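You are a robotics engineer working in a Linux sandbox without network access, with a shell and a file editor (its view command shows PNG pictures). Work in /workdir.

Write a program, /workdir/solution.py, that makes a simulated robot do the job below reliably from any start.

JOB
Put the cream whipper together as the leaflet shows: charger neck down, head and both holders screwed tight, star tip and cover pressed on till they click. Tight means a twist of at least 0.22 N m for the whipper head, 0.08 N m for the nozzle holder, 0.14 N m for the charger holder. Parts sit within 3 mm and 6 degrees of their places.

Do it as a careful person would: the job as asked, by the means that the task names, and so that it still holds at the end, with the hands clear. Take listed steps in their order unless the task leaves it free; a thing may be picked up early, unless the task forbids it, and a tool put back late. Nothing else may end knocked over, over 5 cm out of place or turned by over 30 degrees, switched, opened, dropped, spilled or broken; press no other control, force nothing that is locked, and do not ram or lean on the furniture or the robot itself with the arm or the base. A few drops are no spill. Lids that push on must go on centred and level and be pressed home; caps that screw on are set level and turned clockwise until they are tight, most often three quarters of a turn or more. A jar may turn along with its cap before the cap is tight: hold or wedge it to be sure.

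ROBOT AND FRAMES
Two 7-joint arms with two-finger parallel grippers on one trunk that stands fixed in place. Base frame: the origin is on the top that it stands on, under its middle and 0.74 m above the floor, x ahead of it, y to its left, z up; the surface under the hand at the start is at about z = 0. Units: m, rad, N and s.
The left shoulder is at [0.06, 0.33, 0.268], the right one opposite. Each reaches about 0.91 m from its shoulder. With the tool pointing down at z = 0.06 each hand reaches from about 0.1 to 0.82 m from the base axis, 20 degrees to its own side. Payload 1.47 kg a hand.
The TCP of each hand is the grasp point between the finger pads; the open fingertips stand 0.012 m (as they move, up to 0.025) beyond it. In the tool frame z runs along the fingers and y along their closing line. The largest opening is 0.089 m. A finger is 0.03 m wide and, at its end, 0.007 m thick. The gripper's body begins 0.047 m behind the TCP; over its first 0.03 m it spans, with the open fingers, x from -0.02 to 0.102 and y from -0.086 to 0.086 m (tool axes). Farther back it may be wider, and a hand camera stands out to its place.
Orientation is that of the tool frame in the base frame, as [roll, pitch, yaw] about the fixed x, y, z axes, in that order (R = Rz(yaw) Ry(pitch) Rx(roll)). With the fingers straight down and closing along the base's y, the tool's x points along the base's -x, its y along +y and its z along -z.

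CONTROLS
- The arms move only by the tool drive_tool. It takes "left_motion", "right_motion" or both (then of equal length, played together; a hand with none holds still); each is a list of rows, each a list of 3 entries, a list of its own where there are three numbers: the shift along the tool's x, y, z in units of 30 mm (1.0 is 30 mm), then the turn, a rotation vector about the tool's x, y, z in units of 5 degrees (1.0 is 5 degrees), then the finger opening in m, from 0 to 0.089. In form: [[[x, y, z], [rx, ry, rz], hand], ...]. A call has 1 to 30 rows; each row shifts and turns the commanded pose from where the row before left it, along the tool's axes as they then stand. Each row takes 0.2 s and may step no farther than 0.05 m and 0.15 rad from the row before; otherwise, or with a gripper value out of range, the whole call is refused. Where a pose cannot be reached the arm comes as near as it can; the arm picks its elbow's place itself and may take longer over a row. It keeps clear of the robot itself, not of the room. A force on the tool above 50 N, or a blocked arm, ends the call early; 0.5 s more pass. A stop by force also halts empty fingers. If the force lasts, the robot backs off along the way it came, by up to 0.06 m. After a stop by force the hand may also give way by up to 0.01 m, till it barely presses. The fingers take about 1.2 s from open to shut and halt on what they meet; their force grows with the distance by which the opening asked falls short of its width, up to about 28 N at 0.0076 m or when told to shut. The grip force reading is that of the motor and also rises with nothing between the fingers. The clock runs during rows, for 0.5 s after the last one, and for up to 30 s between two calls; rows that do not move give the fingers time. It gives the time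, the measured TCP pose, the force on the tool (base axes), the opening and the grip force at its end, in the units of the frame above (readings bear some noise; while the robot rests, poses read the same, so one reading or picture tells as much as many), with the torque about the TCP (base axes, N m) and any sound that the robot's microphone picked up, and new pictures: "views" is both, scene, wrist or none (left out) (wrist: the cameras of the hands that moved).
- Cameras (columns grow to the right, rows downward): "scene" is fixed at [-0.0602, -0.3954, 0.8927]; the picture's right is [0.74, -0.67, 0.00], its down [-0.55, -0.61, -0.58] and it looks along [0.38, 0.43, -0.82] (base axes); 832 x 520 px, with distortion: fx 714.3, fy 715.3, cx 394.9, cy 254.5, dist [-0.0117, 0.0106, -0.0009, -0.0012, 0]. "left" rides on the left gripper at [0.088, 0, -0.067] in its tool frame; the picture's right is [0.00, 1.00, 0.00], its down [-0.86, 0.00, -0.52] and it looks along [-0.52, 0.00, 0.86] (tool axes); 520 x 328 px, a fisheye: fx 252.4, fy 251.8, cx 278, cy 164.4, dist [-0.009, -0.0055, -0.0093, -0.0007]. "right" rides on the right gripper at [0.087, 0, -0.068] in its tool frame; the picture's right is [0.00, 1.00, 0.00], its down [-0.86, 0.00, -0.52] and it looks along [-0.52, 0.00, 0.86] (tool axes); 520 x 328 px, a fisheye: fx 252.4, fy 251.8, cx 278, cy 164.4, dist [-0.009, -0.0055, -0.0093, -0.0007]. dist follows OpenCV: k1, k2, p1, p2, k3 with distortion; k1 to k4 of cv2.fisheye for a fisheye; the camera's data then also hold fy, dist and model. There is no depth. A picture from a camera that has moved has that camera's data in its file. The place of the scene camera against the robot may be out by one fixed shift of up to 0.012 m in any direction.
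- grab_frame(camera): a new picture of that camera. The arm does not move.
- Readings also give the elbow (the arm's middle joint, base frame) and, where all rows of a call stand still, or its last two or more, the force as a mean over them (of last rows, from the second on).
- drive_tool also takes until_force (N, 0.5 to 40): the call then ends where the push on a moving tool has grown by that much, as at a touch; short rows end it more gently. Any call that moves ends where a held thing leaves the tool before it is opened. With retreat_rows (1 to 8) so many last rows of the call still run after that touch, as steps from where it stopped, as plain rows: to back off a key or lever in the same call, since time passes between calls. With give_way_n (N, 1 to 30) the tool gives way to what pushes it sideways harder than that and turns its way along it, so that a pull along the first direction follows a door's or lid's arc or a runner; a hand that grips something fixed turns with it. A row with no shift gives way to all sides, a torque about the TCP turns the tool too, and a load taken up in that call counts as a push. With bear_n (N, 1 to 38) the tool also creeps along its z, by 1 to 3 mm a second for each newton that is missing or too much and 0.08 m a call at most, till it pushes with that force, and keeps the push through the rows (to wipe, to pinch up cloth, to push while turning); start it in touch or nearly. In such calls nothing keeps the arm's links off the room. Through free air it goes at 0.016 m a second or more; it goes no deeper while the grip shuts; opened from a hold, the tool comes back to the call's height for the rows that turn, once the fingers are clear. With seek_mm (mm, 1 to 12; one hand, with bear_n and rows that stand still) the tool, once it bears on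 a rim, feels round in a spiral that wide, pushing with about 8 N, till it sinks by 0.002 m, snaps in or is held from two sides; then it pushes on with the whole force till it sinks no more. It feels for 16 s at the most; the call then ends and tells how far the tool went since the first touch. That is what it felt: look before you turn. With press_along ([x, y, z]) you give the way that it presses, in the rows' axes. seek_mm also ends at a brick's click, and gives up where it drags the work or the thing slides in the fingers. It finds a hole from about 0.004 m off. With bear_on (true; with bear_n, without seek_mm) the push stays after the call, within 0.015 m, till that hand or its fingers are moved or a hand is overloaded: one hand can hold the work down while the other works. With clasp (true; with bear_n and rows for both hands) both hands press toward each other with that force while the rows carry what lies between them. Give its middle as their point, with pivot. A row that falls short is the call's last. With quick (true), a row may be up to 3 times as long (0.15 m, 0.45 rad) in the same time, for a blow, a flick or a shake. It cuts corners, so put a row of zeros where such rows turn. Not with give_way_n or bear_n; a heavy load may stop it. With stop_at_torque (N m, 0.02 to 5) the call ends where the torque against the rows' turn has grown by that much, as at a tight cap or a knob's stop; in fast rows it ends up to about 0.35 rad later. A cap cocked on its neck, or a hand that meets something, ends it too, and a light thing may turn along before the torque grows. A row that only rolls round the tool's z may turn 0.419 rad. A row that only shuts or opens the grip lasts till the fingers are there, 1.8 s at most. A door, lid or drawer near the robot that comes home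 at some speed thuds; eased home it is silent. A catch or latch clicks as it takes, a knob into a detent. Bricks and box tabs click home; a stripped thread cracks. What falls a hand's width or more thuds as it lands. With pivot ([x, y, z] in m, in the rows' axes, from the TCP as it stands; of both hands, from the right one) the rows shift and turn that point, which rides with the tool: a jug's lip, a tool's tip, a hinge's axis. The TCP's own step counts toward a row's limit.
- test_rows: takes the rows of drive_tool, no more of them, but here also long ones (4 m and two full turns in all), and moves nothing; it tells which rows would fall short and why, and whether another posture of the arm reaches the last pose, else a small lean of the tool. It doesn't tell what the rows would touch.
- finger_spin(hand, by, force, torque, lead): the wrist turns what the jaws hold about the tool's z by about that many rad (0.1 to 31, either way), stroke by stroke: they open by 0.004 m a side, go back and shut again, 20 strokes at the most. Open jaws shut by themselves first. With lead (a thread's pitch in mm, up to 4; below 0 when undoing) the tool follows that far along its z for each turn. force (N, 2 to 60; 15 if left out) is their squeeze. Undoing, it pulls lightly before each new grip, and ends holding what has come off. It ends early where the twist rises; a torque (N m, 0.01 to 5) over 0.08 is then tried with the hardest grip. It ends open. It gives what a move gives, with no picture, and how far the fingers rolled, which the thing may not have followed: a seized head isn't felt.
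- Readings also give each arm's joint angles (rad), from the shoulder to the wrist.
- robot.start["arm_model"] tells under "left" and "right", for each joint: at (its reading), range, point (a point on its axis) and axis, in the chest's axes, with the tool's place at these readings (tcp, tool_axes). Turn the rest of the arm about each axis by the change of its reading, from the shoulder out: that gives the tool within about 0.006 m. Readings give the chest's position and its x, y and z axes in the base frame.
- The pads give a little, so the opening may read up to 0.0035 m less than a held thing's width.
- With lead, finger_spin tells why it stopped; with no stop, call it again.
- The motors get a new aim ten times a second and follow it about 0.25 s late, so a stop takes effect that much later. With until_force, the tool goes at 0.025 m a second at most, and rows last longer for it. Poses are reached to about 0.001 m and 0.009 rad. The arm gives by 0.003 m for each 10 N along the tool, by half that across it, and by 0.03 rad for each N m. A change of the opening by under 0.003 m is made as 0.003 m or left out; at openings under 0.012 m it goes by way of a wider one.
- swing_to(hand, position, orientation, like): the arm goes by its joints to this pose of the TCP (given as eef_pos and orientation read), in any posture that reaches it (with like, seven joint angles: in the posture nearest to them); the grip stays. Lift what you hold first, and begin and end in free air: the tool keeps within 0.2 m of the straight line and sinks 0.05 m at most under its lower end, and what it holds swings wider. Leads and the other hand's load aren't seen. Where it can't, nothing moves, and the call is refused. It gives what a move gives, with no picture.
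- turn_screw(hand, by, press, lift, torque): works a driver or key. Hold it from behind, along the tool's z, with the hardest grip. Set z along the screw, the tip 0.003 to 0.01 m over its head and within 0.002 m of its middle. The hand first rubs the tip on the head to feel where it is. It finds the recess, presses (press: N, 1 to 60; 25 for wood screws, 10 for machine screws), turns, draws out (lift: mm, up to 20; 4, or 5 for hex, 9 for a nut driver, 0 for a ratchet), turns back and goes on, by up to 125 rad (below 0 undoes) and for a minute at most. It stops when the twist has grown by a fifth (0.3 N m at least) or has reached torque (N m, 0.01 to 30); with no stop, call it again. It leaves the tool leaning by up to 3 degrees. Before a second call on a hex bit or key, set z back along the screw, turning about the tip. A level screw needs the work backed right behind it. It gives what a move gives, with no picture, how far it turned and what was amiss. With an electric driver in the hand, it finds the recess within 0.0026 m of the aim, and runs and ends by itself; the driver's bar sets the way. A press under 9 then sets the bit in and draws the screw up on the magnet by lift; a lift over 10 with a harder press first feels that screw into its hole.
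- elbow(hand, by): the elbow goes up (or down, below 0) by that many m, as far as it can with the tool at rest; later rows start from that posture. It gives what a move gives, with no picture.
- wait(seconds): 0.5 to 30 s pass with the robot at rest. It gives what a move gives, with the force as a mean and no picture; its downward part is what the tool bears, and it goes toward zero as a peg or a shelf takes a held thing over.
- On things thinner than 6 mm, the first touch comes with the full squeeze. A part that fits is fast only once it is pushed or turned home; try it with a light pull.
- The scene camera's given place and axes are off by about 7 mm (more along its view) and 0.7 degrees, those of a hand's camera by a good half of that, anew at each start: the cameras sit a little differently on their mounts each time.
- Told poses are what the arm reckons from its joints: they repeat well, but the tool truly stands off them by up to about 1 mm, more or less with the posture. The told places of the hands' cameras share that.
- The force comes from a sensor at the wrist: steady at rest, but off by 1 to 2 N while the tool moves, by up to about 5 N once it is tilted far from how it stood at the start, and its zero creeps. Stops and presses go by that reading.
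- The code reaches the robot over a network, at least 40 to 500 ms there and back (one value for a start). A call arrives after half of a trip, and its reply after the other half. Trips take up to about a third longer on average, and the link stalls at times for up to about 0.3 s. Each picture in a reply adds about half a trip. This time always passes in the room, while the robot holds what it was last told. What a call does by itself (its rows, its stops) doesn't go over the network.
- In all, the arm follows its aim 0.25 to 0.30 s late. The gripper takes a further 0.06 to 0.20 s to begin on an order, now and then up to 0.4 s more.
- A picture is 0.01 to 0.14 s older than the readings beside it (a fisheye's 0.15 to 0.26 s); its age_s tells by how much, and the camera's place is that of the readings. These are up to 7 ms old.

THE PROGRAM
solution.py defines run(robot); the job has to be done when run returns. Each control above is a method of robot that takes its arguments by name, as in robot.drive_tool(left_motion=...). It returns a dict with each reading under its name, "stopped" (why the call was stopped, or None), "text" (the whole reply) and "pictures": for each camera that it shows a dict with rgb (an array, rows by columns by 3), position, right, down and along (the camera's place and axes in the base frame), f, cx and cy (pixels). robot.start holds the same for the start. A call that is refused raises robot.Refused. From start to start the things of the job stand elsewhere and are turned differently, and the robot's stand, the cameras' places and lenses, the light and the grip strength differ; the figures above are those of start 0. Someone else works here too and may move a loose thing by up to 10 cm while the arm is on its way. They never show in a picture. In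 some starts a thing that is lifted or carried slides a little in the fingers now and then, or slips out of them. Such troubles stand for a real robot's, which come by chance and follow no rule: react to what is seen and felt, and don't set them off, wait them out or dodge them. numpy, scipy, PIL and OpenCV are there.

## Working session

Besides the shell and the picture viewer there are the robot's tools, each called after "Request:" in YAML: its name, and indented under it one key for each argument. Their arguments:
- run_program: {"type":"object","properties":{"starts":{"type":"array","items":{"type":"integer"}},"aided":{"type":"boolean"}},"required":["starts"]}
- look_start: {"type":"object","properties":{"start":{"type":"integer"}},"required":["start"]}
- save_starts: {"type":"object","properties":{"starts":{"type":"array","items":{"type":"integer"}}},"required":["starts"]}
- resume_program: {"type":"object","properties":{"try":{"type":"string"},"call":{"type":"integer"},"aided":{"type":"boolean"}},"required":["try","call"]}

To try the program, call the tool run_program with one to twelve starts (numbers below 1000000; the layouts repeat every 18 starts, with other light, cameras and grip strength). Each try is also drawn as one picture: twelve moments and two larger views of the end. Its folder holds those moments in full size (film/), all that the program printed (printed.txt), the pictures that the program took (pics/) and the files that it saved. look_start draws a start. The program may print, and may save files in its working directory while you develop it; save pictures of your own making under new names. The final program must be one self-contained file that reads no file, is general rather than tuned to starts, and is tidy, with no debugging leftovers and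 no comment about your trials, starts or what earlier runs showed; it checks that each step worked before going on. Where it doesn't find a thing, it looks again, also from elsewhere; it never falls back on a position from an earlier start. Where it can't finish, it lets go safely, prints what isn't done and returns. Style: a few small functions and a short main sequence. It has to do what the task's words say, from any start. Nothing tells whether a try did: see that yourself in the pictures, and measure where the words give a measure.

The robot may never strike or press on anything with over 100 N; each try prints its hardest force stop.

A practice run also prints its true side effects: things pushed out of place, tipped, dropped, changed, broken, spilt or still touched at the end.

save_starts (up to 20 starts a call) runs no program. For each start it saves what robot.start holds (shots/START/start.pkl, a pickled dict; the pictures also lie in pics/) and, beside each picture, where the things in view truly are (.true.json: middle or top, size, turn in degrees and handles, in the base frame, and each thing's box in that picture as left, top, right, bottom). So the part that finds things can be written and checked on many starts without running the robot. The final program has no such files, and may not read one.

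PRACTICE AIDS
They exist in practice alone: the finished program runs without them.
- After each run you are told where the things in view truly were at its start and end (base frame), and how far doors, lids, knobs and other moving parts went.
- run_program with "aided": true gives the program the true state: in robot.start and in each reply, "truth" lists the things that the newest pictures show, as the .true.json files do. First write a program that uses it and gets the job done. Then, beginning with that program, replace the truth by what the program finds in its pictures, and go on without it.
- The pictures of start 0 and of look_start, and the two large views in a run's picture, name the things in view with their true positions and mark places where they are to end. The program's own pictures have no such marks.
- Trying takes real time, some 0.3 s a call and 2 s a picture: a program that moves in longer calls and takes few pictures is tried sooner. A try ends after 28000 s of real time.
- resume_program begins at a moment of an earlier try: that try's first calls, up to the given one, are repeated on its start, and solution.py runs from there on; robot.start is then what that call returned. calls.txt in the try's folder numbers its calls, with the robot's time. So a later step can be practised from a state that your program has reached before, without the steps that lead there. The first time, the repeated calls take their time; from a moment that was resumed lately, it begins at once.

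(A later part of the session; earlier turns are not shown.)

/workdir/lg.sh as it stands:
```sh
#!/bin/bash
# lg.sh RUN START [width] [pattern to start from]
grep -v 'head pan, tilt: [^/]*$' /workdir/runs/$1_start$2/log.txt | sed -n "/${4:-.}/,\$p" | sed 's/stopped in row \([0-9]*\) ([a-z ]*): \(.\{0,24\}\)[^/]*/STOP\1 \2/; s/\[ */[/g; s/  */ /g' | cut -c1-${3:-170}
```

Request:
run_program:
  starts: [2009,2010,2011,2012,2013,2014,2015,2016,2017,2018,2019,2020]
  aided: true

```text
start 2009: the program ran to its end; ended at 1722 s after 986 calls; force stops 0; side effects: none; picture: runs/083_start2009/film.png
truly, at the start (base frame, m): whipper bottle middle [0.329, -0.099, 0.059], turned -96.0 degrees; grip sleeve middle [0.336, 0.048, 0.032], turned -63.0 degrees; measuring tube middle [0.326, 0.151, 0.034], turned 85.0 degrees; gasket middle [0.42, 0.18, 0.022], turned 90.0 degrees; valve piston middle [0.342, -0.241, 0.028], turned -11.0 degrees; cream charger middle [0.441, -0.142, 0.009], turned 178.0 degrees; whipper head middle [0.514, 0.223, 0.033], turned -134.0 degrees; nozzle holder middle [0.465, -0.337, 0.02], turned 144.0 degrees; charger holder middle [0.356, -0.28, 0.024], turned 3.0 degrees; star tip middle [0.307, -0.256, 0.017], turned 83.0 degrees; tip cover middle [0.341, -0.332, 0.019], turned -174.0 degrees; drying board middle [0.339, -0.27, 0.019], turned -93.0 degrees; drying board middle [0.365, 0.13, 0.012], turned -90.0 degrees; leaflet middle [0.62, -0.087, 0.133], turned -89.0 degrees
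truly, at the end (base frame, m): whipper bottle middle [0.326, -0.097, 0.059], turned -96.0 degrees; grip sleeve middle [0.326, -0.097, 0.034], turned -78.0 degrees; whipper head middle [0.322, -0.106, 0.135], turned 157.0 degrees; nozzle holder middle [0.342, -0.104, 0.173], turned -79.0 degrees; charger holder middle [0.312, -0.091, 0.182], turned 120.0 degrees; star tip middle [0.342, -0.104, 0.202], turned -126.0 degrees; tip cover middle [0.342, -0.104, 0.211], turned -56.0 degrees; drying board middle [0.339, -0.27, 0.019], turned -93.0 degrees

start 2010: the program ran to its end; ended at 1750 s after 1019 calls; force stops 0; side effects: none; picture: runs/083_start2010/film.png
truly, at the start (base frame, m): whipper bottle middle [0.271, -0.025, 0.059], turned -99.0 degrees; grip sleeve middle [0.295, 0.172, 0.032], turned -80.0 degrees; measuring tube middle [0.497, 0.256, 0.019], turned 90.0 degrees; gasket middle [0.368, 0.246, 0.022], turned 91.0 degrees; valve piston middle [0.428, -0.257, 0.028], turned 2.0 degrees; cream charger middle [0.181, -0.153, 0.042], turned 134.0 degrees; whipper head middle [0.404, 0.084, 0.035], turned 79.0 degrees; nozzle holder middle [0.174, -0.263, 0.021], turned 166.0 degrees; charger holder middle [0.404, -0.156, 0.024], turned 108.0 degrees; star tip middle [0.368, -0.291, 0.008], turned -86.0 degrees; tip cover middle [0.276, -0.318, 0.01], turned -107.0 degrees; leaflet middle [0.568, -0.011, 0.133], turned -89.0 degrees; drying board middle [0.314, 0.195, 0.012], turned -89.0 degrees; drying board middle [0.298, -0.188, 0.019], turned -84.0 degrees
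truly, at the end (base frame, m): whipper bottle middle [0.27, -0.023, 0.059], turned -93.0 degrees; grip sleeve middle [0.27, -0.023, 0.034], turned -92.0 degrees; whipper head middle [0.266, -0.032, 0.135], turned 156.0 degrees; nozzle holder middle [0.286, -0.03, 0.173], turned 159.0 degrees; charger holder middle [0.257, -0.017, 0.182], turned -18.0 degrees; star tip middle [0.286, -0.03, 0.202], turned -115.0 degrees; tip cover middle [0.286, -0.03, 0.211], turned -108.0 degrees

start 2011: the program ran to its end; ended at 2092 s after 1234 calls; force stops 0; side effects: none; picture: runs/083_start2011/film.png
truly, at the start (base frame, m): whipper bottle middle [0.268, -0.051, 0.059], turned -93.0 degrees; grip sleeve middle [0.379, 0.149, 0.032], turned -99.0 degrees; measuring tube middle [0.172, 0.259, 0.034], turned -125.0 degrees; gasket middle [0.349, 0.239, 0.022], turned 87.0 degrees; valve piston middle [0.35, -0.297, 0.028], turned 75.0 degrees; cream charger middle [0.388, -0.229, 0.042], turned -50.0 degrees; whipper head middle [0.439, 0.279, 0.035], turned -177.0 degrees; nozzle holder middle [0.395, -0.294, 0.021], turned 112.0 degrees; charger holder middle [0.232, -0.254, 0.024], turned 169.0 degrees; star tip middle [0.157, -0.253, 0.008], turned -162.0 degrees; tip cover middle [0.263, -0.177, 0.019], turned -2.0 degrees; drying board middle [0.313, -0.215, 0.019], turned -84.0 degrees; leaflet middle [0.578, -0.029, 0.133], turned -90.0 degrees; drying board middle [0.292, 0.191, 0.012], turned -93.0 degrees
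truly, at the end (base frame, m): whipper bottle middle [0.271, -0.05, 0.059], turned -98.0 degrees; grip sleeve middle [0.271, -0.05, 0.034], turned -135.0 degrees; whipper head middle [0.266, -0.059, 0.135], turned 153.0 degrees; nozzle holder middle [0.287, -0.058, 0.173], turned -41.0 degrees; charger holder middle [0.258, -0.043, 0.182], turned -20.0 degrees; star tip middle [0.287, -0.058, 0.202], turned -40.0 degrees; tip cover middle [0.287, -0.058, 0.211], turned 3.0 degrees

start 2012: the program ran to its end; ended at 1471 s after 929 calls; force stops 0; side effects: none; picture: runs/083_start2012/film.png
truly, at the start (base frame, m): whipper bottle middle [0.332, -0.131, 0.059], turned -103.0 degrees; grip sleeve middle [0.249, 0.029, 0.032], turned -155.0 degrees; measuring tube middle [0.268, 0.17, 0.034], turned -143.0 degrees; gasket middle [0.419, 0.136, 0.022], turned 89.0 degrees; valve piston middle [0.44, -0.235, 0.028], turned 125.0 degrees; cream charger middle [0.389, -0.208, 0.033], turned 3.0 degrees; whipper head middle [0.463, 0.055, 0.038], turned 3.0 degrees; nozzle holder middle [0.27, -0.304, 0.021], turned -118.0 degrees; charger holder middle [0.466, -0.308, 0.024], turned 28.0 degrees; star tip middle [0.543, -0.348, 0.008], turned 178.0 degrees; tip cover middle [0.506, -0.197, 0.015], turned 64.0 degrees; drying board middle [0.363, 0.087, 0.012], turned -91.0 degrees; drying board middle [0.365, -0.32, 0.019], turned -90.0 degrees; leaflet middle [0.632, -0.108, 0.133], turned -90.0 degrees
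truly, at the end (base frame, m): whipper bottle middle [0.333, -0.13, 0.059], turned -106.0 degrees; grip sleeve middle [0.333, -0.13, 0.034], turned -143.0 degrees; whipper head middle [0.343, -0.132, 0.135], turned -99.0 degrees; nozzle holder middle [0.336, -0.113, 0.173], turned 64.0 degrees; charger holder middle [0.331, -0.144, 0.182], turned -48.0 degrees; star tip middle [0.336, -0.113, 0.202], turned 120.0 degrees; tip cover middle [0.336, -0.113, 0.211], turned -178.0 degrees; drying board middle [0.365, -0.32, 0.019], turned -90.0 degrees

start 2013: the program ran to its end; ended at 2207 s after 1155 calls; force stops 0; side effects: none; picture: runs/083_start2013/film.png
truly, at the start (base frame, m): whipper bottle middle [0.206, 0.007, 0.059], turned -60.0 degrees; grip sleeve middle [0.118, 0.206, 0.029], turned -83.0 degrees; measuring tube middle [0.286, 0.364, 0.019], turned 156.0 degrees; gasket middle [0.32, 0.28, 0.022], turned 90.0 degrees; valve piston middle [0.267, -0.251, 0.028], turned -109.0 degrees; cream charger middle [0.306, -0.086, 0.042], turned 116.0 degrees; whipper head middle [0.376, 0.195, 0.038], turned 161.0 degrees; nozzle holder middle [0.339, -0.201, 0.02], turned 5.0 degrees; charger holder middle [0.133, -0.091, 0.024], turned -3.0 degrees; star tip middle [0.157, -0.245, 0.017], turned 168.0 degrees; tip cover middle [0.372, -0.163, 0.019], turned -25.0 degrees; drying board middle [0.265, 0.23, 0.012], turned -90.0 degrees; leaflet middle [0.53, 0.03, 0.133], turned -90.0 degrees; drying board middle [0.265, -0.17, 0.019], turned -90.0 degrees
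truly, at the end (base frame, m): whipper bottle middle [0.204, 0.007, 0.059], turned -61.0 degrees; grip sleeve middle [0.204, 0.006, 0.034], turned 171.0 degrees; whipper head middle [0.203, -0.003, 0.135], turned 172.0 degrees; nozzle holder middle [0.222, 0.004, 0.173], turned -22.0 degrees; charger holder middle [0.19, 0.009, 0.182], turned 7.0 degrees; star tip middle [0.222, 0.004, 0.202], turned -107.0 degrees; tip cover middle [0.222, 0.004, 0.211], turned 12.0 degrees

start 2014: the program ran to its end; ended at 1777 s after 1051 calls; force stops 0; side effects: none; picture: runs/083_start2014/film.png
truly, at the start (base frame, m): whipper bottle middle [0.226, -0.05, 0.059], turned -88.0 degrees; grip sleeve middle [0.16, 0.119, 0.032], turned 140.0 degrees; measuring tube middle [0.157, 0.268, 0.034], turned -74.0 degrees; gasket middle [0.328, 0.205, 0.022], turned 84.0 degrees; valve piston middle [0.372, -0.182, 0.028], turned -98.0 degrees; cream charger middle [0.4, -0.314, 0.042], turned -39.0 degrees; whipper head middle [0.374, 0.084, 0.038], turned -20.0 degrees; nozzle holder middle [0.244, -0.196, 0.021], turned -14.0 degrees; charger holder middle [0.281, -0.082, 0.015], turned 98.0 degrees; star tip middle [0.321, -0.265, 0.017], turned 81.0 degrees; tip cover middle [0.403, -0.214, 0.019], turned -71.0 degrees; leaflet middle [0.53, -0.02, 0.133], turned -90.0 degrees; drying board middle [0.271, -0.225, 0.019], turned -86.0 degrees; drying board middle [0.268, 0.161, 0.012], turned -96.0 degrees
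truly, at the end (base frame, m): whipper bottle middle [0.223, -0.051, 0.059], turned -88.0 degrees; grip sleeve middle [0.222, -0.051, 0.034], turned 170.0 degrees; whipper head middle [0.224, -0.061, 0.135], turned -172.0 degrees; nozzle holder middle [0.24, -0.049, 0.173], turned 52.0 degrees; charger holder middle [0.208, -0.053, 0.182], turned 161.0 degrees; star tip middle [0.24, -0.049, 0.202], turned -121.0 degrees; tip cover middle [0.24, -0.049, 0.211], turned -175.0 degrees

start 2015: the program ran to its end; ended at 1546 s after 959 calls; force stops 0; side effects: none; picture: runs/083_start2015/film.png
truly, at the start (base frame, m): whipper bottle middle [0.326, 0.061, 0.059], turned -82.0 degrees; grip sleeve middle [0.346, 0.184, 0.032], turned -94.0 degrees; measuring tube middle [0.247, 0.265, 0.034], turned -149.0 degrees; gasket middle [0.425, 0.29, 0.022], turned 93.0 degrees; valve piston middle [0.439, -0.16, 0.028], turned -25.0 degrees; cream charger middle [0.222, -0.259, 0.033], turned 120.0 degrees; whipper head middle [0.454, 0.133, 0.036], turned -8.0 degrees; nozzle holder middle [0.41, -0.03, 0.011], turned 112.0 degrees; charger holder middle [0.43, -0.281, 0.022], turned -145.0 degrees; star tip middle [0.311, -0.282, 0.013], turned 9.0 degrees; tip cover middle [0.378, -0.252, 0.019], turned 64.0 degrees; drying board middle [0.365, -0.17, 0.019], turned -90.0 degrees; drying board middle [0.372, 0.237, 0.012], turned -87.0 degrees; leaflet middle [0.63, 0.03, 0.133], turned -90.0 degrees
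truly, at the end (base frame, m): whipper bottle middle [0.325, 0.06, 0.059], turned -82.0 degrees; grip sleeve middle [0.325, 0.061, 0.034], turned -105.0 degrees; whipper head middle [0.319, 0.052, 0.135], turned 144.0 degrees; nozzle holder middle [0.339, 0.05, 0.173], turned 173.0 degrees; charger holder middle [0.313, 0.069, 0.182], turned -52.0 degrees; star tip middle [0.339, 0.05, 0.202], turned -99.0 degrees; tip cover middle [0.339, 0.05, 0.211], turned -43.0 degrees

start 2016: the program ran to its end; ended at 2834 s after 1737 calls; force stops 0; side effects: none; picture: runs/083_start2016/film.png
truly, at the start (base frame, m): whipper bottle middle [0.305, -0.066, 0.059], turned -94.0 degrees; grip sleeve middle [0.246, 0.06, 0.032], turned 81.0 degrees; measuring tube middle [0.369, 0.275, 0.019], turned 159.0 degrees; gasket middle [0.42, 0.18, 0.022], turned 90.0 degrees; valve piston middle [0.225, -0.195, 0.028], turned 81.0 degrees; cream charger middle [0.449, -0.16, 0.033], turned -91.0 degrees; whipper head middle [0.411, 0.027, 0.038], turned -158.0 degrees; nozzle holder middle [0.484, -0.302, 0.021], turned 72.0 degrees; charger holder middle [0.24, -0.263, 0.024], turned -20.0 degrees; star tip middle [0.519, -0.245, 0.008], turned 34.0 degrees; tip cover middle [0.396, -0.278, 0.019], turned 141.0 degrees; drying board middle [0.358, -0.274, 0.019], turned -89.0 degrees; drying board middle [0.365, 0.13, 0.012], turned -90.0 degrees; leaflet middle [0.63, -0.07, 0.133], turned -90.0 degrees
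truly, at the end (base frame, m): whipper bottle middle [0.308, -0.069, 0.059], turned -94.0 degrees; grip sleeve middle [0.309, -0.069, 0.034], turned 80.0 degrees; gasket middle [0.314, -0.019, 0.003], turned 100.0 degrees; whipper head middle [0.308, -0.079, 0.133], turned 176.0 degrees; nozzle holder middle [0.326, -0.07, 0.171], turned -57.0 degrees; charger holder middle [0.294, -0.068, 0.18], turned 12.0 degrees; star tip middle [0.326, -0.07, 0.2], turned -28.0 degrees; tip cover middle [0.326, -0.07, 0.209], turned 53.0 degrees; drying board middle [0.358, -0.274, 0.019], turned -89.0 degrees

start 2017: the program ran to its end; ended at 1547 s after 972 calls; force stops 0; side effects: none; picture: runs/083_start2017/film.png
truly, at the start (base frame, m): whipper bottle middle [0.321, 0.056, 0.059], turned -78.0 degrees; grip sleeve middle [0.474, 0.204, 0.032], turned -178.0 degrees; measuring tube middle [0.224, 0.198, 0.034], turned 117.0 degrees; gasket middle [0.42, 0.294, 0.022], turned 85.0 degrees; valve piston middle [0.235, -0.183, 0.028], turned -86.0 degrees; cream charger middle [0.234, -0.277, 0.033], turned 122.0 degrees; whipper head middle [0.376, 0.217, 0.038], turned 98.0 degrees; nozzle holder middle [0.474, -0.107, 0.021], turned 138.0 degrees; charger holder middle [0.301, -0.212, 0.024], turned -170.0 degrees; star tip middle [0.403, -0.074, 0.017], turned -108.0 degrees; tip cover middle [0.465, -0.249, 0.019], turned -97.0 degrees; drying board middle [0.347, -0.159, 0.019], turned -89.0 degrees; drying board middle [0.361, 0.248, 0.012], turned -95.0 degrees; leaflet middle [0.63, 0.03, 0.133], turned -90.0 degrees
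truly, at the end (base frame, m): whipper bottle middle [0.318, 0.057, 0.059], turned -79.0 degrees; grip sleeve middle [0.318, 0.057, 0.034], turned 141.0 degrees; whipper head middle [0.312, 0.049, 0.135], turned 142.0 degrees; nozzle holder middle [0.332, 0.046, 0.173], turned -52.0 degrees; charger holder middle [0.307, 0.066, 0.182], turned 21.0 degrees; star tip middle [0.332, 0.046, 0.202], turned -131.0 degrees; tip cover middle [0.332, 0.046, 0.211], turned -4.0 degrees

start 2018: the program ran to its end; ended at 1586 s after 1034 calls; force stops 0; side effects: none; picture: runs/083_start2018/film.png
truly, at the start (base frame, m): whipper bottle middle [0.335, 0.017, 0.059], turned -76.0 degrees; grip sleeve middle [0.311, 0.251, 0.032], turned 163.0 degrees; measuring tube middle [0.184, 0.082, 0.019], turned 127.0 degrees; gasket middle [0.407, 0.236, 0.022], turned 96.0 degrees; valve piston middle [0.292, -0.27, 0.028], turned -35.0 degrees; cream charger middle [0.345, -0.213, 0.042], turned -139.0 degrees; whipper head middle [0.396, 0.129, 0.038], turned -128.0 degrees; nozzle holder middle [0.474, -0.146, 0.021], turned -140.0 degrees; charger holder middle [0.395, -0.283, 0.024], turned 131.0 degrees; star tip middle [0.428, -0.203, 0.017], turned 163.0 degrees; tip cover middle [0.294, -0.169, 0.019], turned 96.0 degrees; drying board middle [0.355, -0.215, 0.019], turned -103.0 degrees; drying board middle [0.357, 0.181, 0.012], turned -84.0 degrees; leaflet middle [0.63, -0.02, 0.133], turned -90.0 degrees
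truly, at the end (base frame, m): whipper bottle middle [0.336, 0.02, 0.059], turned -74.0 degrees; grip sleeve middle [0.336, 0.02, 0.034], turned 139.0 degrees; whipper head middle [0.33, 0.011, 0.135], turned 145.0 degrees; nozzle holder middle [0.35, 0.01, 0.173], turned 138.0 degrees; charger holder middle [0.324, 0.028, 0.182], turned -47.0 degrees; star tip middle [0.35, 0.01, 0.202], turned -128.0 degrees; tip cover middle [0.35, 0.01, 0.211], turned -31.0 degrees

start 2019: the program ran to its end; ended at 3332 s after 1700 calls; force stops 0; side effects: none; picture: runs/083_start2019/film.png
truly, at the start (base frame, m): whipper bottle middle [0.225, -0.106, 0.059], turned -76.0 degrees; grip sleeve middle [0.163, 0.103, 0.032], turned -2.0 degrees; measuring tube middle [0.237, 0.288, 0.019], turned -9.0 degrees; gasket middle [0.32, 0.18, 0.022], turned 90.0 degrees; valve piston middle [0.232, -0.356, 0.028], turned -177.0 degrees; cream charger middle [0.388, -0.264, 0.042], turned 178.0 degrees; whipper head middle [0.292, 0.023, 0.037], turned 8.0 degrees; nozzle holder middle [0.363, -0.359, 0.021], turned 122.0 degrees; charger holder middle [0.311, -0.316, 0.024], turned -122.0 degrees; star tip middle [0.258, -0.281, 0.017], turned 51.0 degrees; tip cover middle [0.361, -0.181, 0.019], turned 124.0 degrees; leaflet middle [0.529, -0.073, 0.133], turned -91.0 degrees; drying board middle [0.27, -0.27, 0.019], turned -92.0 degrees; drying board middle [0.265, 0.13, 0.012], turned -90.0 degrees
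truly, at the end (base frame, m): whipper bottle middle [0.226, -0.107, 0.059], turned -75.0 degrees; grip sleeve middle [0.226, -0.107, 0.034], turned 105.0 degrees; whipper head middle [0.227, -0.117, 0.135], turned -173.0 degrees; nozzle holder middle [0.244, -0.105, 0.173], turned -22.0 degrees; charger holder middle [0.212, -0.109, 0.182], turned 4.0 degrees; star tip middle [0.243, -0.105, 0.202], turned -173.0 degrees; tip cover middle [0.243, -0.105, 0.211], turned -84.0 degrees; drying board middle [0.27, -0.27, 0.019], turned -92.0 degrees

start 2020: the program ran to its end; ended at 1784 s after 1071 calls; force stops 0; side effects: none; picture: runs/083_start2020/film.png
truly, at the start (base frame, m): whipper bottle middle [0.213, 0.053, 0.059], turned -79.0 degrees; grip sleeve middle [0.222, 0.181, 0.032], turned 75.0 degrees; measuring tube middle [0.077, 0.223, 0.019], turned -84.0 degrees; gasket middle [0.32, 0.28, 0.022], turned 90.0 degrees; valve piston middle [0.405, -0.065, 0.019], turned 164.0 degrees; cream charger middle [0.249, -0.217, 0.042], turned -22.0 degrees; whipper head middle [0.318, 0.11, 0.033], turned -168.0 degrees; nozzle holder middle [0.352, -0.229, 0.021], turned -170.0 degrees; charger holder middle [0.323, -0.132, 0.024], turned 63.0 degrees; star tip middle [0.236, -0.12, 0.017], turned -24.0 degrees; tip cover middle [0.131, -0.108, 0.019], turned -95.0 degrees; leaflet middle [0.525, -0.003, 0.133], turned -90.0 degrees; drying board middle [0.265, 0.23, 0.012], turned -90.0 degrees; drying board middle [0.262, -0.135, 0.019], turned -90.0 degrees
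truly, at the end (base frame, m): whipper bottle middle [0.214, 0.052, 0.059], turned -85.0 degrees; grip sleeve middle [0.214, 0.052, 0.034], turned 71.0 degrees; whipper head middle [0.211, 0.042, 0.135], turned 166.0 degrees; nozzle holder middle [0.231, 0.048, 0.173], turned 17.0 degrees; charger holder middle [0.2, 0.055, 0.182], turned -5.0 degrees; star tip middle [0.231, 0.048, 0.202], turned -58.0 degrees; tip cover middle [0.231, 0.048, 0.211], turned 0.0 degrees
```

```bash
cd /workdir && ./lg.sh 083 2016 200 '=== gasket' | sed -n '1,/=== piston/p' | grep -v -E "^ note (piston|charger|cover|star|nozzle|head|sleeve)|route" | cut -c1-190 | head -70; ./lg.sh 083 2016 200 | tail -3
```

```text
=== gasket #160 t254 wall483
 note gasket 0.68 at[420.9 179.9 23.6] err[0.9 -0.1 1.6] tilt0/0
 #175 review gasket cpu0
 plan gasket none cpu0
 #175 > unpeg
 plan gasket left lean0 z-9 w43+16 cpu0
 #189 295s w520 unpeg drive l {'until_force': 5} p[350. 180.1 33.2] F[-0.5 -0.4 1.4] Mz-0.010 o41.6 g1 j7 0.94 STOP8 the force on the tool ch
 note gasket 0.73 at[350.1 179.4 13.6] err[1.1 -0.6 1.6] tilt0/0
 #201 review gasket cpu0
 plan gasket left lean30 z9 w7+16 cpu0
 #213 picked gasket o4.3
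 #215 330s w552 put_on swing l p[306.6 -49.4 185. ] F[0. 0.5 0.7] Mz0.030 o0.0 g23 j7 0.63 heard: thud / stopped (left hand): the held thing left the tool; the commanded pose is now the meas
 #215 TROUBLE stopped (left hand): the held thing left the tool; the commanded pose is now the measured one <run>fit_part>put_on>go>swing>
Trouble with the gasket: stopped (left hand): the held thing left the tool; the commanded pose is now the measured one.
 #215 > take_stock
 note bottle 0.53 at[305.8 -66.8 67.3] err[-0.2 0.3 1.3] tilt1/0
 #228 review bottle cpu5
 #228 inspect gasket 0.20 d[-0.3 -0.1 -1. ] err[-7.4 -43.7 114.9] tilt1/53 | whipper 0.55 d[-0.1 0.2 0. ] err[-0.4 0.4 0. ] tilt0/0 rel[-0.2 0.1 130.4] tilt1.2
 note gasket 0.20 REJ at[305.6 -66.7 132.9] err[-7.4 -43.7 114.9] tilt1/53
 #264 TROUBLE the right arm finds no free way <run>fit_part>put_on>fetch>locate>survey>go>
 note gasket 0.41 at[313.6 -29.1 12.1] err[0.6 -6.1 -5.9] tilt16/53
 note bottle 0.60 at[306.1 -66. 67.8] err[0.2 1. 1.8] tilt1/0
 #282 survey cpu8
 note gasket 0.30 at[312.7 -31. 3. ] err[-0.3 -8. -15. ] tilt1/53
 note bottle 0.49 at[305.5 -67.1 67.1] err[-0.5 -0. 1.1] tilt1/0
 #296 review gasket cpu1
 plan gasket none cpu0
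 #296 > unpeg
 plan gasket none cpu0
 #296 TROUBLE the gasket cannot be grasped where it lies <run>fit_part>put_on>fetch>unpeg>
Trouble with the gasket: the gasket cannot be grasped where it lies.
 #296 > take_stock
 note bottle 0.54 at[305.8 -66.6 67.3] err[-0.2 0.5 1.3] tilt1/0
 note gasket 0.23 REJ at[314.5 -30.4 2.7] err[1.5 -7.4 -15.3] tilt0/53
 #309 review bottle cpu4
 note gasket 0.29 REJ at[310.5 -29.6 2.8] err[-2.5 -6.6 -15.2] tilt1/53
 note gasket 0.29 REJ at[310.5 -29.6 2.8] err[-2.5 -6.6 -15.2] tilt1/53
 note bottle 0.38 REJ at[306. -66.9 67.1] err[-0. 0.1 1.1] tilt0/0
 #323 review gasket cpu4
 note gasket 0.37 at[297.7 -45. 21.5] err[-15.3 -22. 3.5] tilt88/53
 note bottle 0.64 at[306.2 -66.3 67.7] err[0.2 0.8 1.7] tilt1/0
 #378 survey cpu8
 note gasket 0.22 REJ at[305.9 -44. 21.5] err[-7.1 -21. 3.5] tilt90/53
 note gasket 0.21 REJ at[312.6 -30.1 2.9] err[-0.4 -7.1 -15.1] tilt1/53
 note bottle 0.50 at[306.1 -66.1 67.3] err[0.1 0.9 1.3] tilt0/0
 #389 review gasket cpu3
 note gasket 0.39 at[313.8 -29.8 3. ] err[0.8 -6.8 -15. ] tilt1/53
 note bottle 0.59 at[306.3 -66. 67.5] err[0.3 1.1 1.5] tilt1/0
 #445 survey cpu7
 note gasket 0.30 REJ at[310.4 -29.8 2.8] err[-2.6 -6.8 -15.2] tilt0/53
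 note gasket 0.30 REJ at[310.3 -29.8 2.9] err[-2.7 -6.8 -15.1] tilt0/53
 note bottle 0.42 at[305.7 -66.8 67.1] err[-0.3 0.3 1.1] tilt0/0
 #460 review gasket cpu4
 note gasket 0.36 at[314.1 -30. 3.1] err[1.1 -7. -14.9] tilt2/53
 note bottle 0.61 at[306.4 -66.3 67.7] err[0.4 0.7 1.7] tilt1/0
 #515 survey cpu8
 note gasket 0.29 REJ at[310. -29.9 2.8] err[-3. -6.9 -15.2] tilt1/53
 note gasket 0.29 REJ at[310. -29.8 2.8] err[-3. -6.8 -15.2] tilt1/53
 note bottle 0.42 at[305.6 -66.8 67.1] err[-0.4 0.3 1.1] tilt0/0
 #529 review gasket cpu4
 #529 TROUBLE the gasket is not to be found <run>fit_part>put_on>fetch>locate>
Trouble with the gasket: the gasket is not to be found.
 #529 > take_stock
 note bottle 0.53 at[305.8 -66.7 67.3] err[-0.2 0.4 1.3] tilt1/0
 #542 review bottle cpu5
 #542 inspect gasket 0.36 d[0. 0.3 -1.2] err[-7.8 -44.1 100.3] tilt0/53 | whipper 0.54 d[-0.1 0.1 0. ] err[-0.3 0.4 0. ] tilt0/0 rel[0.3 0.7 115.8] tilt0.4
 #542 > press_home
=== head #542 t803 wall1040
 note bottle 0.44 at[306.9 -66.1 67.4] err[0.8 0.9 1.4] tilt1/0
 #554 review head cpu1
The whipper is put together.
TILTS whipper bottle:0 grip sleeve:0 measuring tube:0 gasket:0 valve piston:0 cream charger:0 whipper head:0 nozzle holder:0 charger holder:0 star tip:0 tip cover:0
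END #1737 t2834 wall4486 cpu476 rss324
```

```bash
cd /workdir && cat src/cc_search.py | sed -n 1,175p
```

```text
# ---------------------------------------------------------------- finding things

SPINS = frame(axes=turn(rad(np.arange(0, 360, 15))[:, None] * Z))
CELL = 4 * MM
FLOOR = grid(np.arange(0.02, 0.62, CELL), np.arange(-0.52, 0.58, CELL), [0])[:, :, 0]
LAYERS = np.arange(2.5, 60, 5) * MM

# Mean and leeway of redness, blueness and lightness, against the wood of the boards.
RED, BLUE = ((0.9, 0.03, -1), (0.3, 0.12, 1)), ((-0.4, 0.6, -0.6), (0.18, 0.2, 1))
BRASS, PINK = ((0.1, -0.65, -0.6), (0.1, 0.22, 1)), ((0.38, 0.22, -0.4), (0.13, 0.14, 1))
BLACK, WHITE = ((-0.06, 0.17, -1.1), (0.07, 0.1, 0.3)), ((-0.07, 0.17, 0), (0.05, 0.07, 0.4))
STEEL = ((-0.07, 0.17, -0.4), (0.05, 0.07, 1))
COLOURS = {"sleeve": RED, "gasket": BLUE, "charger": PINK, "star tip": RED, "charger holder": BLACK, "bottle": STEEL,
           "piston": BRASS, "head": BRASS, "measuring tube": WHITE, "cover": WHITE, "nozzle holder": STEEL, "whipper": RED}
# Polished walls mirror the wood, so the bottle is sought by its mouth and the head by its ports.
MARKS = {"bottle": Thing("mouth", [rod((0, 0, 108), (0, 0, 118), 21)]), "head": Thing("ports", HEAD.solids[1:3]),
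         "whipper": Thing("sleeve", [rod((0, 0, 12), (0, 0, 57), 29.5)]),
         "cover": Thing("bulk", [rod((0, 0, 0), (0, 0, 29), 10.2)]), "nozzle holder": Thing("bulk", [rod((0, 0, 0), (0, 0, 32), 11.2)])}


def find_pale(paleness, inner, outer):
    """Where on the floor's map a pale rectangle stands out best against a larger one around it; both are (x, y) corners in mm."""
    cells, best = grid(*[np.arange(-60, 61) * CELL] * 2, [0])[:, :, 0], (-np.inf, HERE)
    for axes in turn(rad(np.arange(-21, 22, 1.5))[:, None] * Z):
        inside, around = [Box((*low, -1), (*high, 1)).gap(cells @ axes) < 0 for low, high in (inner, outer)]
        around &= ~inside
        inside &= ndimage.binary_dilation(around, iterations=4)
        score = cv2.filter2D(paleness, -1, inside / inside.sum() - around / around.sum())
        best = max(best, (score.max(), frame(FLOOR.reshape(-1, 3)[score.argmax()], axes)), key=lambda pair: pair[0])
    return best[1]


def find_furniture(views):
    """The two boards and the leaflet. Their edges also set the cameras right, and the boards' wood gives their tint."""
    floor = FLOOR + 7 * MM * Z
    maps = np.array([np.where(view.shows(floor), view.sample(view.hues, view.pixel(floor)) @ [-1, 1, 0], np.nan) for view in views])
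    cameras = {view.camera: [other.camera is view.camera for other in views] for view in views}
    for own in cameras.values():
        maps[own] -= np.nanpercentile(maps[own], 25)
    paleness = np.ma.median(np.ma.masked_invalid(maps), 0).filled(0)
    leaflet = LEAFLET.at(find_pale(np.minimum(paleness, 0.5) * (paleness > 0.36), ((0, -210), (16, 210)), ((-16, -226), (16, 226))))
    paleness, poses = np.minimum(paleness, 0.28) * (place(inv(leaflet.pose), FLOOR)[..., 0] < 0), []
    for _ in range(2):
        poses.append(find_pale(paleness, ((-135, -100), (135, 100)), ((-151, -116), (151, 116))))
        paleness = paleness * (RIGHT_BOARD.at(poses[-1]).gap(FLOOR) > 0.01)
    right, left = sorted(poses, key=lambda pose: pose[1, 3])
    loose = {LEFT_BOARD.at(left): LEVEL, RIGHT_BOARD.at(right): LEVEL, leaflet: FREE}
    if min(fit(views, loose, reaches=(14, 8, 4, 3, 2), mounts=1)) < 0.3:
        raise Trouble("the boards and the leaflet were not made out")
    wood = np.vstack([place(board.pose, grid(np.arange(-120, 121, 8), np.arange(-88, 89, 8), [9]).reshape(-1, 3) * MM)
                      for board in list(loose)[:2]])
    for camera, own in cameras.items():
        camera.tint = np.median(np.vstack([view.sample(view.hues, view.pixel(wood[view.shows(wood)]))
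                                           for view in itertools.compress(views, own)]), 0)
    return list(loose)


class Scene:
    """What a search can count on: the boards, the leaflet, and the other things whose places are known."""

    def __init__(self, furniture, others):
        self.boards, self.leaflet, self.others = furniture[:2], furniture[2], list(others)
        ahead, aside, _ = place(inv(self.leaflet.pose), FLOOR).transpose(2, 0, 1)
        self.bare = np.float32(((ahead < 0) | (np.abs(aside) > 0.215) & (ahead < 0.19)) & (TRUNK.gap(FLOOR) > 0.01))

    def ground(self, points):
        """The height of the table, board or peg under the points."""
        over = [np.any([board.gap(points * [1, 1, 0] + up * Z, MM) < 0 for board in self.boards], 0) for up in (5 * MM, 15 * MM)]
        return 9 * MM * over[0] + 10 * MM * over[1]


def settled(part, scene):
    """The part as it would stand or lie at rest, with its middle where it is."""
    if part.pose[2, 3] > 0.08:
        return part
    level = np.sign(part.axis[2]) * Z if abs(part.axis[2]) > 0.7 else unit(part.axis * [1, 1, 0])
    part = part.at(twisted(part.pose, np.r_[0, 0, 0, np.cross(part.axis, level)], part.centre))
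    slopes = grid(*[np.tan(rad(np.arange(-24, 24.1, 1.5)))] * 2, [0]).reshape(-1, 3)
    for _ in range(2):
        points, middle = place(part.pose, part.surface[::len(part.surface) // 500 + 1]), place(part.pose, part.middle[None] * Z)[0]
        lifts = (scene.ground(points) - points[:, 2] - slopes @ (points - middle).T).max(1)
        best = (lifts + 0.5 * MM * norm(slopes, axis=1)).argmin()
        part = part.at(twisted(part.pose, np.r_[lifts[best] * Z, np.cross(slopes[best], Z)], middle))
    return part


def lies(part):
    """The ways a part can rest on the table with its middle over the origin: standing, on its head, or lying."""
    yaws = rad(np.arange(0, 360, 15))
    ways = [(0, yaw) for yaw in yaws[:1 if len(part.solids) == 1 else None]]
    if part.name not in ("bottle", "whipper"):
        ways += [(np.pi / 2, yaw) for yaw in yaws] + [(np.pi, 0)] * (part.name not in ("sleeve", "gasket"))
    things = [part.at(frame(axes=turn(yaw * Z) @ turn(tilt * Y))) for tilt, yaw in ways]
    return [thing.at(shifted(thing.pose, -np.r_[thing.centre[:2], place(thing.pose, thing.surface)[:, 2].min()])) for thing in things]


def votes(views, colour, heights, scene):
    """For each height over the floor's map, the share of the pictures that show the colour there, with bare wood behind."""
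    cells = FLOOR[:, :, None] + heights[..., None] * Z
    total, count = np.zeros((2, *heights.shape), np.float32)
    for view in views:
        near = view.shows(cells.mean(2), 0) & (norm(FLOOR - view.eye, axis=2) < 0.55)
        pixels, rays = view.pixel(cells[near]), cells[near] - view.eye
        behind = view.eye - rays * view.eye[2] / np.minimum(rays[..., 2:], -MM)
        counts = (view.sample((view.clear > 2) * view.uncovered([scene.leaflet, *scene.others]), pixels)
                  * view.sample(scene.bare, (behind - FLOOR[0, 0])[..., 1::-1] / CELL))
        total[near] += counts * view.sample(view.likeness(colour), pixels)
        count[near] += counts
    return total / (count + 2)


def guesses(views, part, scene):
    """For each of the places that show most of the part's colour, the likeliest poses there."""
    mark, layers = MARKS.get(part.name, part), LAYERS + 0.08 * (part.name == "bottle")
    share = votes(views, COLOURS[part.name], np.minimum(scene.ground(FLOOR), 9 * MM)[..., None] + layers, scene) ** 1.5
    cells, scores, ways = grid(*[np.arange(-16, 17) * CELL] * 2, layers), [], lies(part)
    for way in ways:
        gaps = mark.at(way.pose).gap(cells)
        inside, around = gaps < 1.5 * MM, (5 * MM < gaps) & (gaps < 12 * MM)
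        kernel = np.float32(inside / inside.sum() - around / around.sum())
        scores.append(sum(cv2.filter2D(share[..., k], -1, kernel[..., k]) for k in range(len(layers)) if kernel[..., k].any()))
    scores = np.array(scores) * scene.bare
    least, rising = 0.3 * scores.max(), np.array([way.axis[2] for way in ways])
    lying, standing = np.abs(rising) < 0.5, rising > 0.5
    while scores.max() > least:
        near = norm(FLOOR - FLOOR.reshape(-1, 3)[scores.max(0).argmax()], axis=2) < 0.6 * mark.size
        best, spots = scores[:, near].max(1), FLOOR[near][scores[:, near].argmax(1)]
        ranks = np.argsort(-best)
        yield [part.at(shifted(ways[k].pose, spots[k])) for k in dict.fromkeys([*ranks[:2], *ranks[lying[ranks]][:4], *ranks[standing[ranks]][:1]])]
        scores[:, ndimage.binary_dilation(near, iterations=4)] = 0


def nearest_views(views, thing, count=6):
    views = [view for view in views if view.shows(thing.centre, 8)]
    return sorted(views, key=lambda view: norm(view.eye - thing.centre))[:count]


def hollowness(views, part, end):
    """How much the part's lower (0) or upper (1) end looks like an opening.

    An opening is dark and uneven. A closed end is even, and takes on the warm colour of the wood that lights it.
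    """
    solid, marks = part.solids[0][0], []
    disc = place(part.pose, np.vstack([solid.ring(share * solid.radius, end * solid.height, MM) for share in (0.2, 0.45, 0.65)]))
    for view in views:
        if unit(view.eye - disc.mean(0)) @ part.axis * (2 * end - 1) > 0.15 and view.shows(disc).all():
            hues = view.sample(view.hues, view.pixel(disc)) - view.sample(view.hues, view.pixel(part.centre))
            marks.append(hues.mean(0) @ [-2, 2, -0.5] + 2 * hues[:, 2].std())
    return np.mean(marks or 0.25)


def refined(views, part, scene):
    """How well the part matches the pictures once it is fitted to their edges, at rest if that goes with them, and the part so."""
    part = settled(part, scene)
    views, things = nearest_views(views, part), scene.boards + scene.others
    if not views:
        return 0, part
    free = fit(views, {part: FREE * [1, 1, 0.3, 0.4, 0.4, 1]}, things, reaches=(5, 3))[0] - 0.06, part
    part = settled(part, scene)
    resting = fit(views, {part: FREE * [0.3, 0.3, 0.05, 0.1, 0.1, 0.5]}, things, reaches=(2,))[0], part
    score, part = best_of([free, resting])
    if part.name in ("cover", "charger holder"):
        score += 0.2 * np.clip(hollowness(views, part, 0) - hollowness(views, part, 1), -0.3, 0.3)
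    return score + 0.05 * (part.name == "piston") * part.axis[2], part


def best_of(results):
    return max(results, key=lambda result: result[0], default=(0, None))


def turned_round(part):
    """Poses that are easily taken for the part's: end for end, or with the head's ports elsewhere."""
    if part.name == "whipper":
```

```bash
cd /workdir && python3 - <<'E'
import cv2,numpy as np,glob
a=[cv2.imread(glob.glob(f'runs/083_start2016/o0{n}*')[0]) for n in ('296','542_insp')]
cv2.imwrite('v/s.png',np.vstack(a))
E
cat offl.py; grep -n "def matches" -A32 src/c_vision.py
```

```text
import os
for k in('OMP_NUM_THREADS','OPENBLAS_NUM_THREADS','MKL_NUM_THREADS'): os.environ[k]='1'
import pickle,sys,warnings,glob,json
warnings.simplefilter('ignore')
sys.path.insert(0,'/workdir')
import whip as W
from whip import *
np.set_printoptions(precision=1,suppress=True,linewidth=200)
def view_of(f,cell,opening=89):
    j=json.load(open(f[:-4]+'.json'));j={k:np.array(v) if isinstance(v,list) else v for k,v in j.items()}
    j['rgb']=cv2.imread(f)[...,::-1].copy();arm=cell.arms['right' in os.path.basename(f)]
    tool=told_pose(j)@inv(arm.camera.told)
    return View(j,arm.camera,gripper(opening).at(tool),gripper(89).at(arm.other.home))
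def pics(run): return sorted((int(os.path.basename(f).split('_')[0]),f) for f in glob.glob(run+'/pics/*.png') if 'scene' not in f and not os.path.basename(f).startswith('000'))
class R:
    def __init__(s,start): s.start=pickle.load(open(f'shots/{start}/start.pkl','rb'))
def first(run,start):
    f=f'{run}/first.pkl'
    if os.path.exists(f): return pickle.load(open(f,'rb'))
    cell=Cell(R(start));views=[view_of(f,cell) for n,f in pics(run)[:16]]
    cell.furniture=find_furniture(views)
    for name in [n for n in COLOURS if n in PARTS]:
        s,p=search(views,cell.model(name),cell.scene(name));note(cell,name,s,p,SEEN-0.05);print(name,round(s,2),p.centre*1e3,p.axis)
    cell.robot=None;cell.state={k:v for k,v in cell.state.items() if k!='pictures'}
    pickle.dump(cell,open(f'{run}/first.pkl','wb'));return cell
def V(run,cell,*ns): P=dict(pics(run));return [view_of(P[n],cell) for n in ns]
184:def matches(views, thing, others):
185-    return np.concatenate([Edges(view, thing, others, 2).match() for view in views])
186-
187-
188-def match(views, thing, others=()):
189-    values = matches(views, thing, others)
190-    return values.sum() / (len(values) + 10)
```

View /workdir/v/s.png

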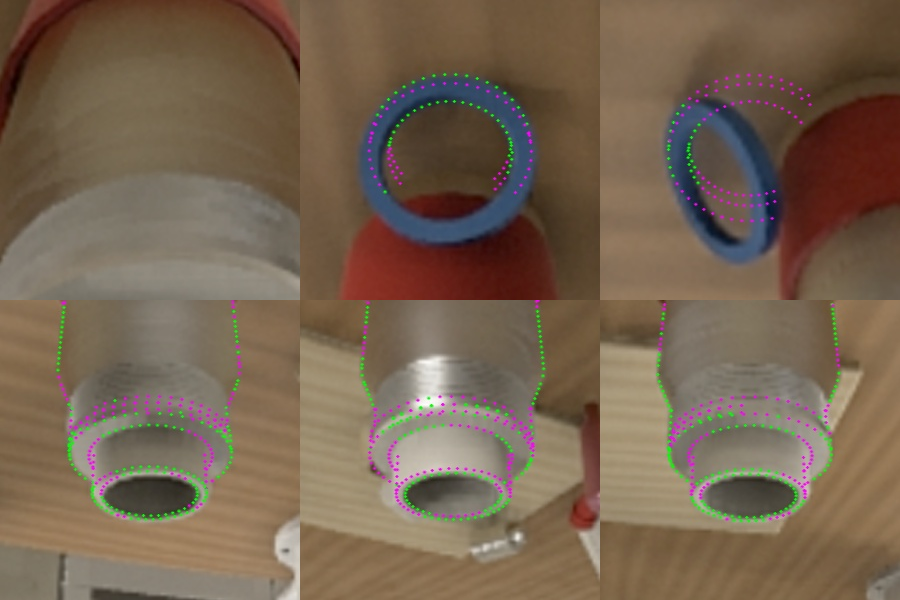

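```bash
cd /workdir && sed -n '175,260p' src/cc_search.py; grep -n "def likeness" -A10 src/c_vision.py; grep -n "def uncovered" -A12 src/c_vision.py; ls runs/083_start2016/pics | grep png | sort -n | awk -F_ '$1>235 && $1<345' | tr '\n' ' '; for r in runs/050_start*/ runs/068_start*/ runs/083_start*/; do grep -h "inspect gasket" $r/log.txt | sed 's/.*gasket \([0-9.]*\) .*rel\[[^]]* \([0-9.]*\)\].*/\1@\2/' ; done | sort | tr '\n' ' '
```

```text
    if part.name == "whipper":
        return [part.at(part.pose @ spin) for spin in SPINS[1:]]
    middle, half = part.middle[2] * Z, turn(np.pi * (Y if len(part.solids) == 1 else Z))
    shifts = {"bottle": [], "sleeve": [], "gasket": [], "nozzle holder": [-8], "charger": [0, -8]}.get(part.name, [0])
    return [part.at(part.pose @ frame(middle + along * MM * Z, half) @ frame(-middle)) for along in shifts]


def best_fit(views, poses, scene):
    """The best match, and the part in that pose, starting from the poses, from beside them and from the best one turned round."""
    best = best_of([refined(views, part, scene) for part in poses])
    for part in (poses[0], best[1]):
        if best[0] < 0.55:
            best = best_of([best, *[refined(views, part.at(shifted(part.pose, 6 * MM * side)), scene) for side in (X, Y, -X, -Y)]])
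    return best_of([best, *[refined(views, part, scene) for part in turned_round(best[1])]])


def search(views, part, scene):
    """The best match of the part anywhere in the pictures, and the part in that pose."""
    best = 0, None
    for poses in itertools.islice(guesses(views, part, scene), 4):
        if best[0] < 0.48:
            best = best_of([best, best_fit(views, poses, scene)])
    return best
73:    def likeness(self, colour):
74-        """For each pixel, from 0 to 1, how well it goes with the colour."""
75-        mean, leeway = np.float32(colour)
76-        return np.exp(-0.5 * (((self.hues - np.float32(self.camera.tint) - mean) / leeway) ** 2).sum(2))
77-
78-    def uncovered(self, things):
79-        """1 for the pixels that show none of the things, and 0 for the others."""
80-        mask = np.ones(self.hues.shape[:2], np.float32)
81-        for solid, at in [(solid, thing.pose @ at) for thing in things for solid, at in thing.solids]:
82-            pixels = self.pixel(place(at, solid.surface))
83-            pixels = pixels[pixels[:, 0] > -99]
78:    def uncovered(self, things):
79-        """1 for the pixels that show none of the things, and 0 for the others."""
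80-        mask = np.ones(self.hues.shape[:2], np.float32)
81-        for solid, at in [(solid, thing.pose @ at) for thing in things for solid, at in thing.solids]:
82-            pixels = self.pixel(place(at, solid.surface))
83-            pixels = pixels[pixels[:, 0] > -99]
84-            if len(pixels) > 2:
85-                cv2.fillConvexPoly(mask, cv2.convexHull(pixels.round().astype(np.int32)), 0)
86-        return mask
87-
88-    def hidden(self, points, things):
89-        """Which of the points lie behind one of the things, or behind the other hand."""
90-        towards, hidden = unit(self.eye - points), np.zeros(len(points), bool)
238_left.png 253_right.png 257_right.png 261_right.png 270_left.png 273_left.png 276_left.png 279_left.png 282_left.png 287_left.png 290_left.png 293_left.png 299_right.png 303_right.png 306_right.png 309_right.png 312_right.png 315_right.png 318_right.png 323_right.png 329_right.png 333_right.png 340_right.png 343_right.png 0.20@130.4 0.22@139.4 0.36@115.8 0.45@125.9 0.47@126.1 0.56@126.5 0.61@120.1 0.61@127.2 0.61@128.4 0.62@120.2 0.63@120.3 0.63@120.5 0.63@121.1 0.63@128.5 0.64@ 0.64@127.6 0.65@120.3 0.65@121.3 0.65@121.4 0.65@121.7 0.66@120.7 0.66@121.4 0.66@125.4 0.66@127.2 0.66@128.6 0.67@120.5 0.67@121.3 0.67@121.4 0.67@125.9 0.67@129.7 0.68@ 0.68@120.7 0.68@120.8 0.68@128.7 0.68@129.4 0.69@ 0.69@120.2 0.69@120.6 0.69@120.8 0.69@121.1 0.69@121.1 0.69@125.2 0.69@126.4 0.69@129.7 0.70@ 0.70@ 0.70@120.1 0.70@121.4 0.70@123.9 0.70@126.3 0.70@129.6 0.71@120.1 0.71@120.5 0.71@120.6 0.72@120.1 0.72@120.4 0.72@120.8 0.72@124.8 0.73@120.4 0.73@123.9 0.73@126.7 0.73@127.6 0.73@129.3 0.73@129.4 0.73@130.1 0.74@127.2 0.74@128.7 0.75@120.4 0.75@126.9 0.75@130.1 0.76@127.5 0.76@127.6 0.77@129.7 
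```

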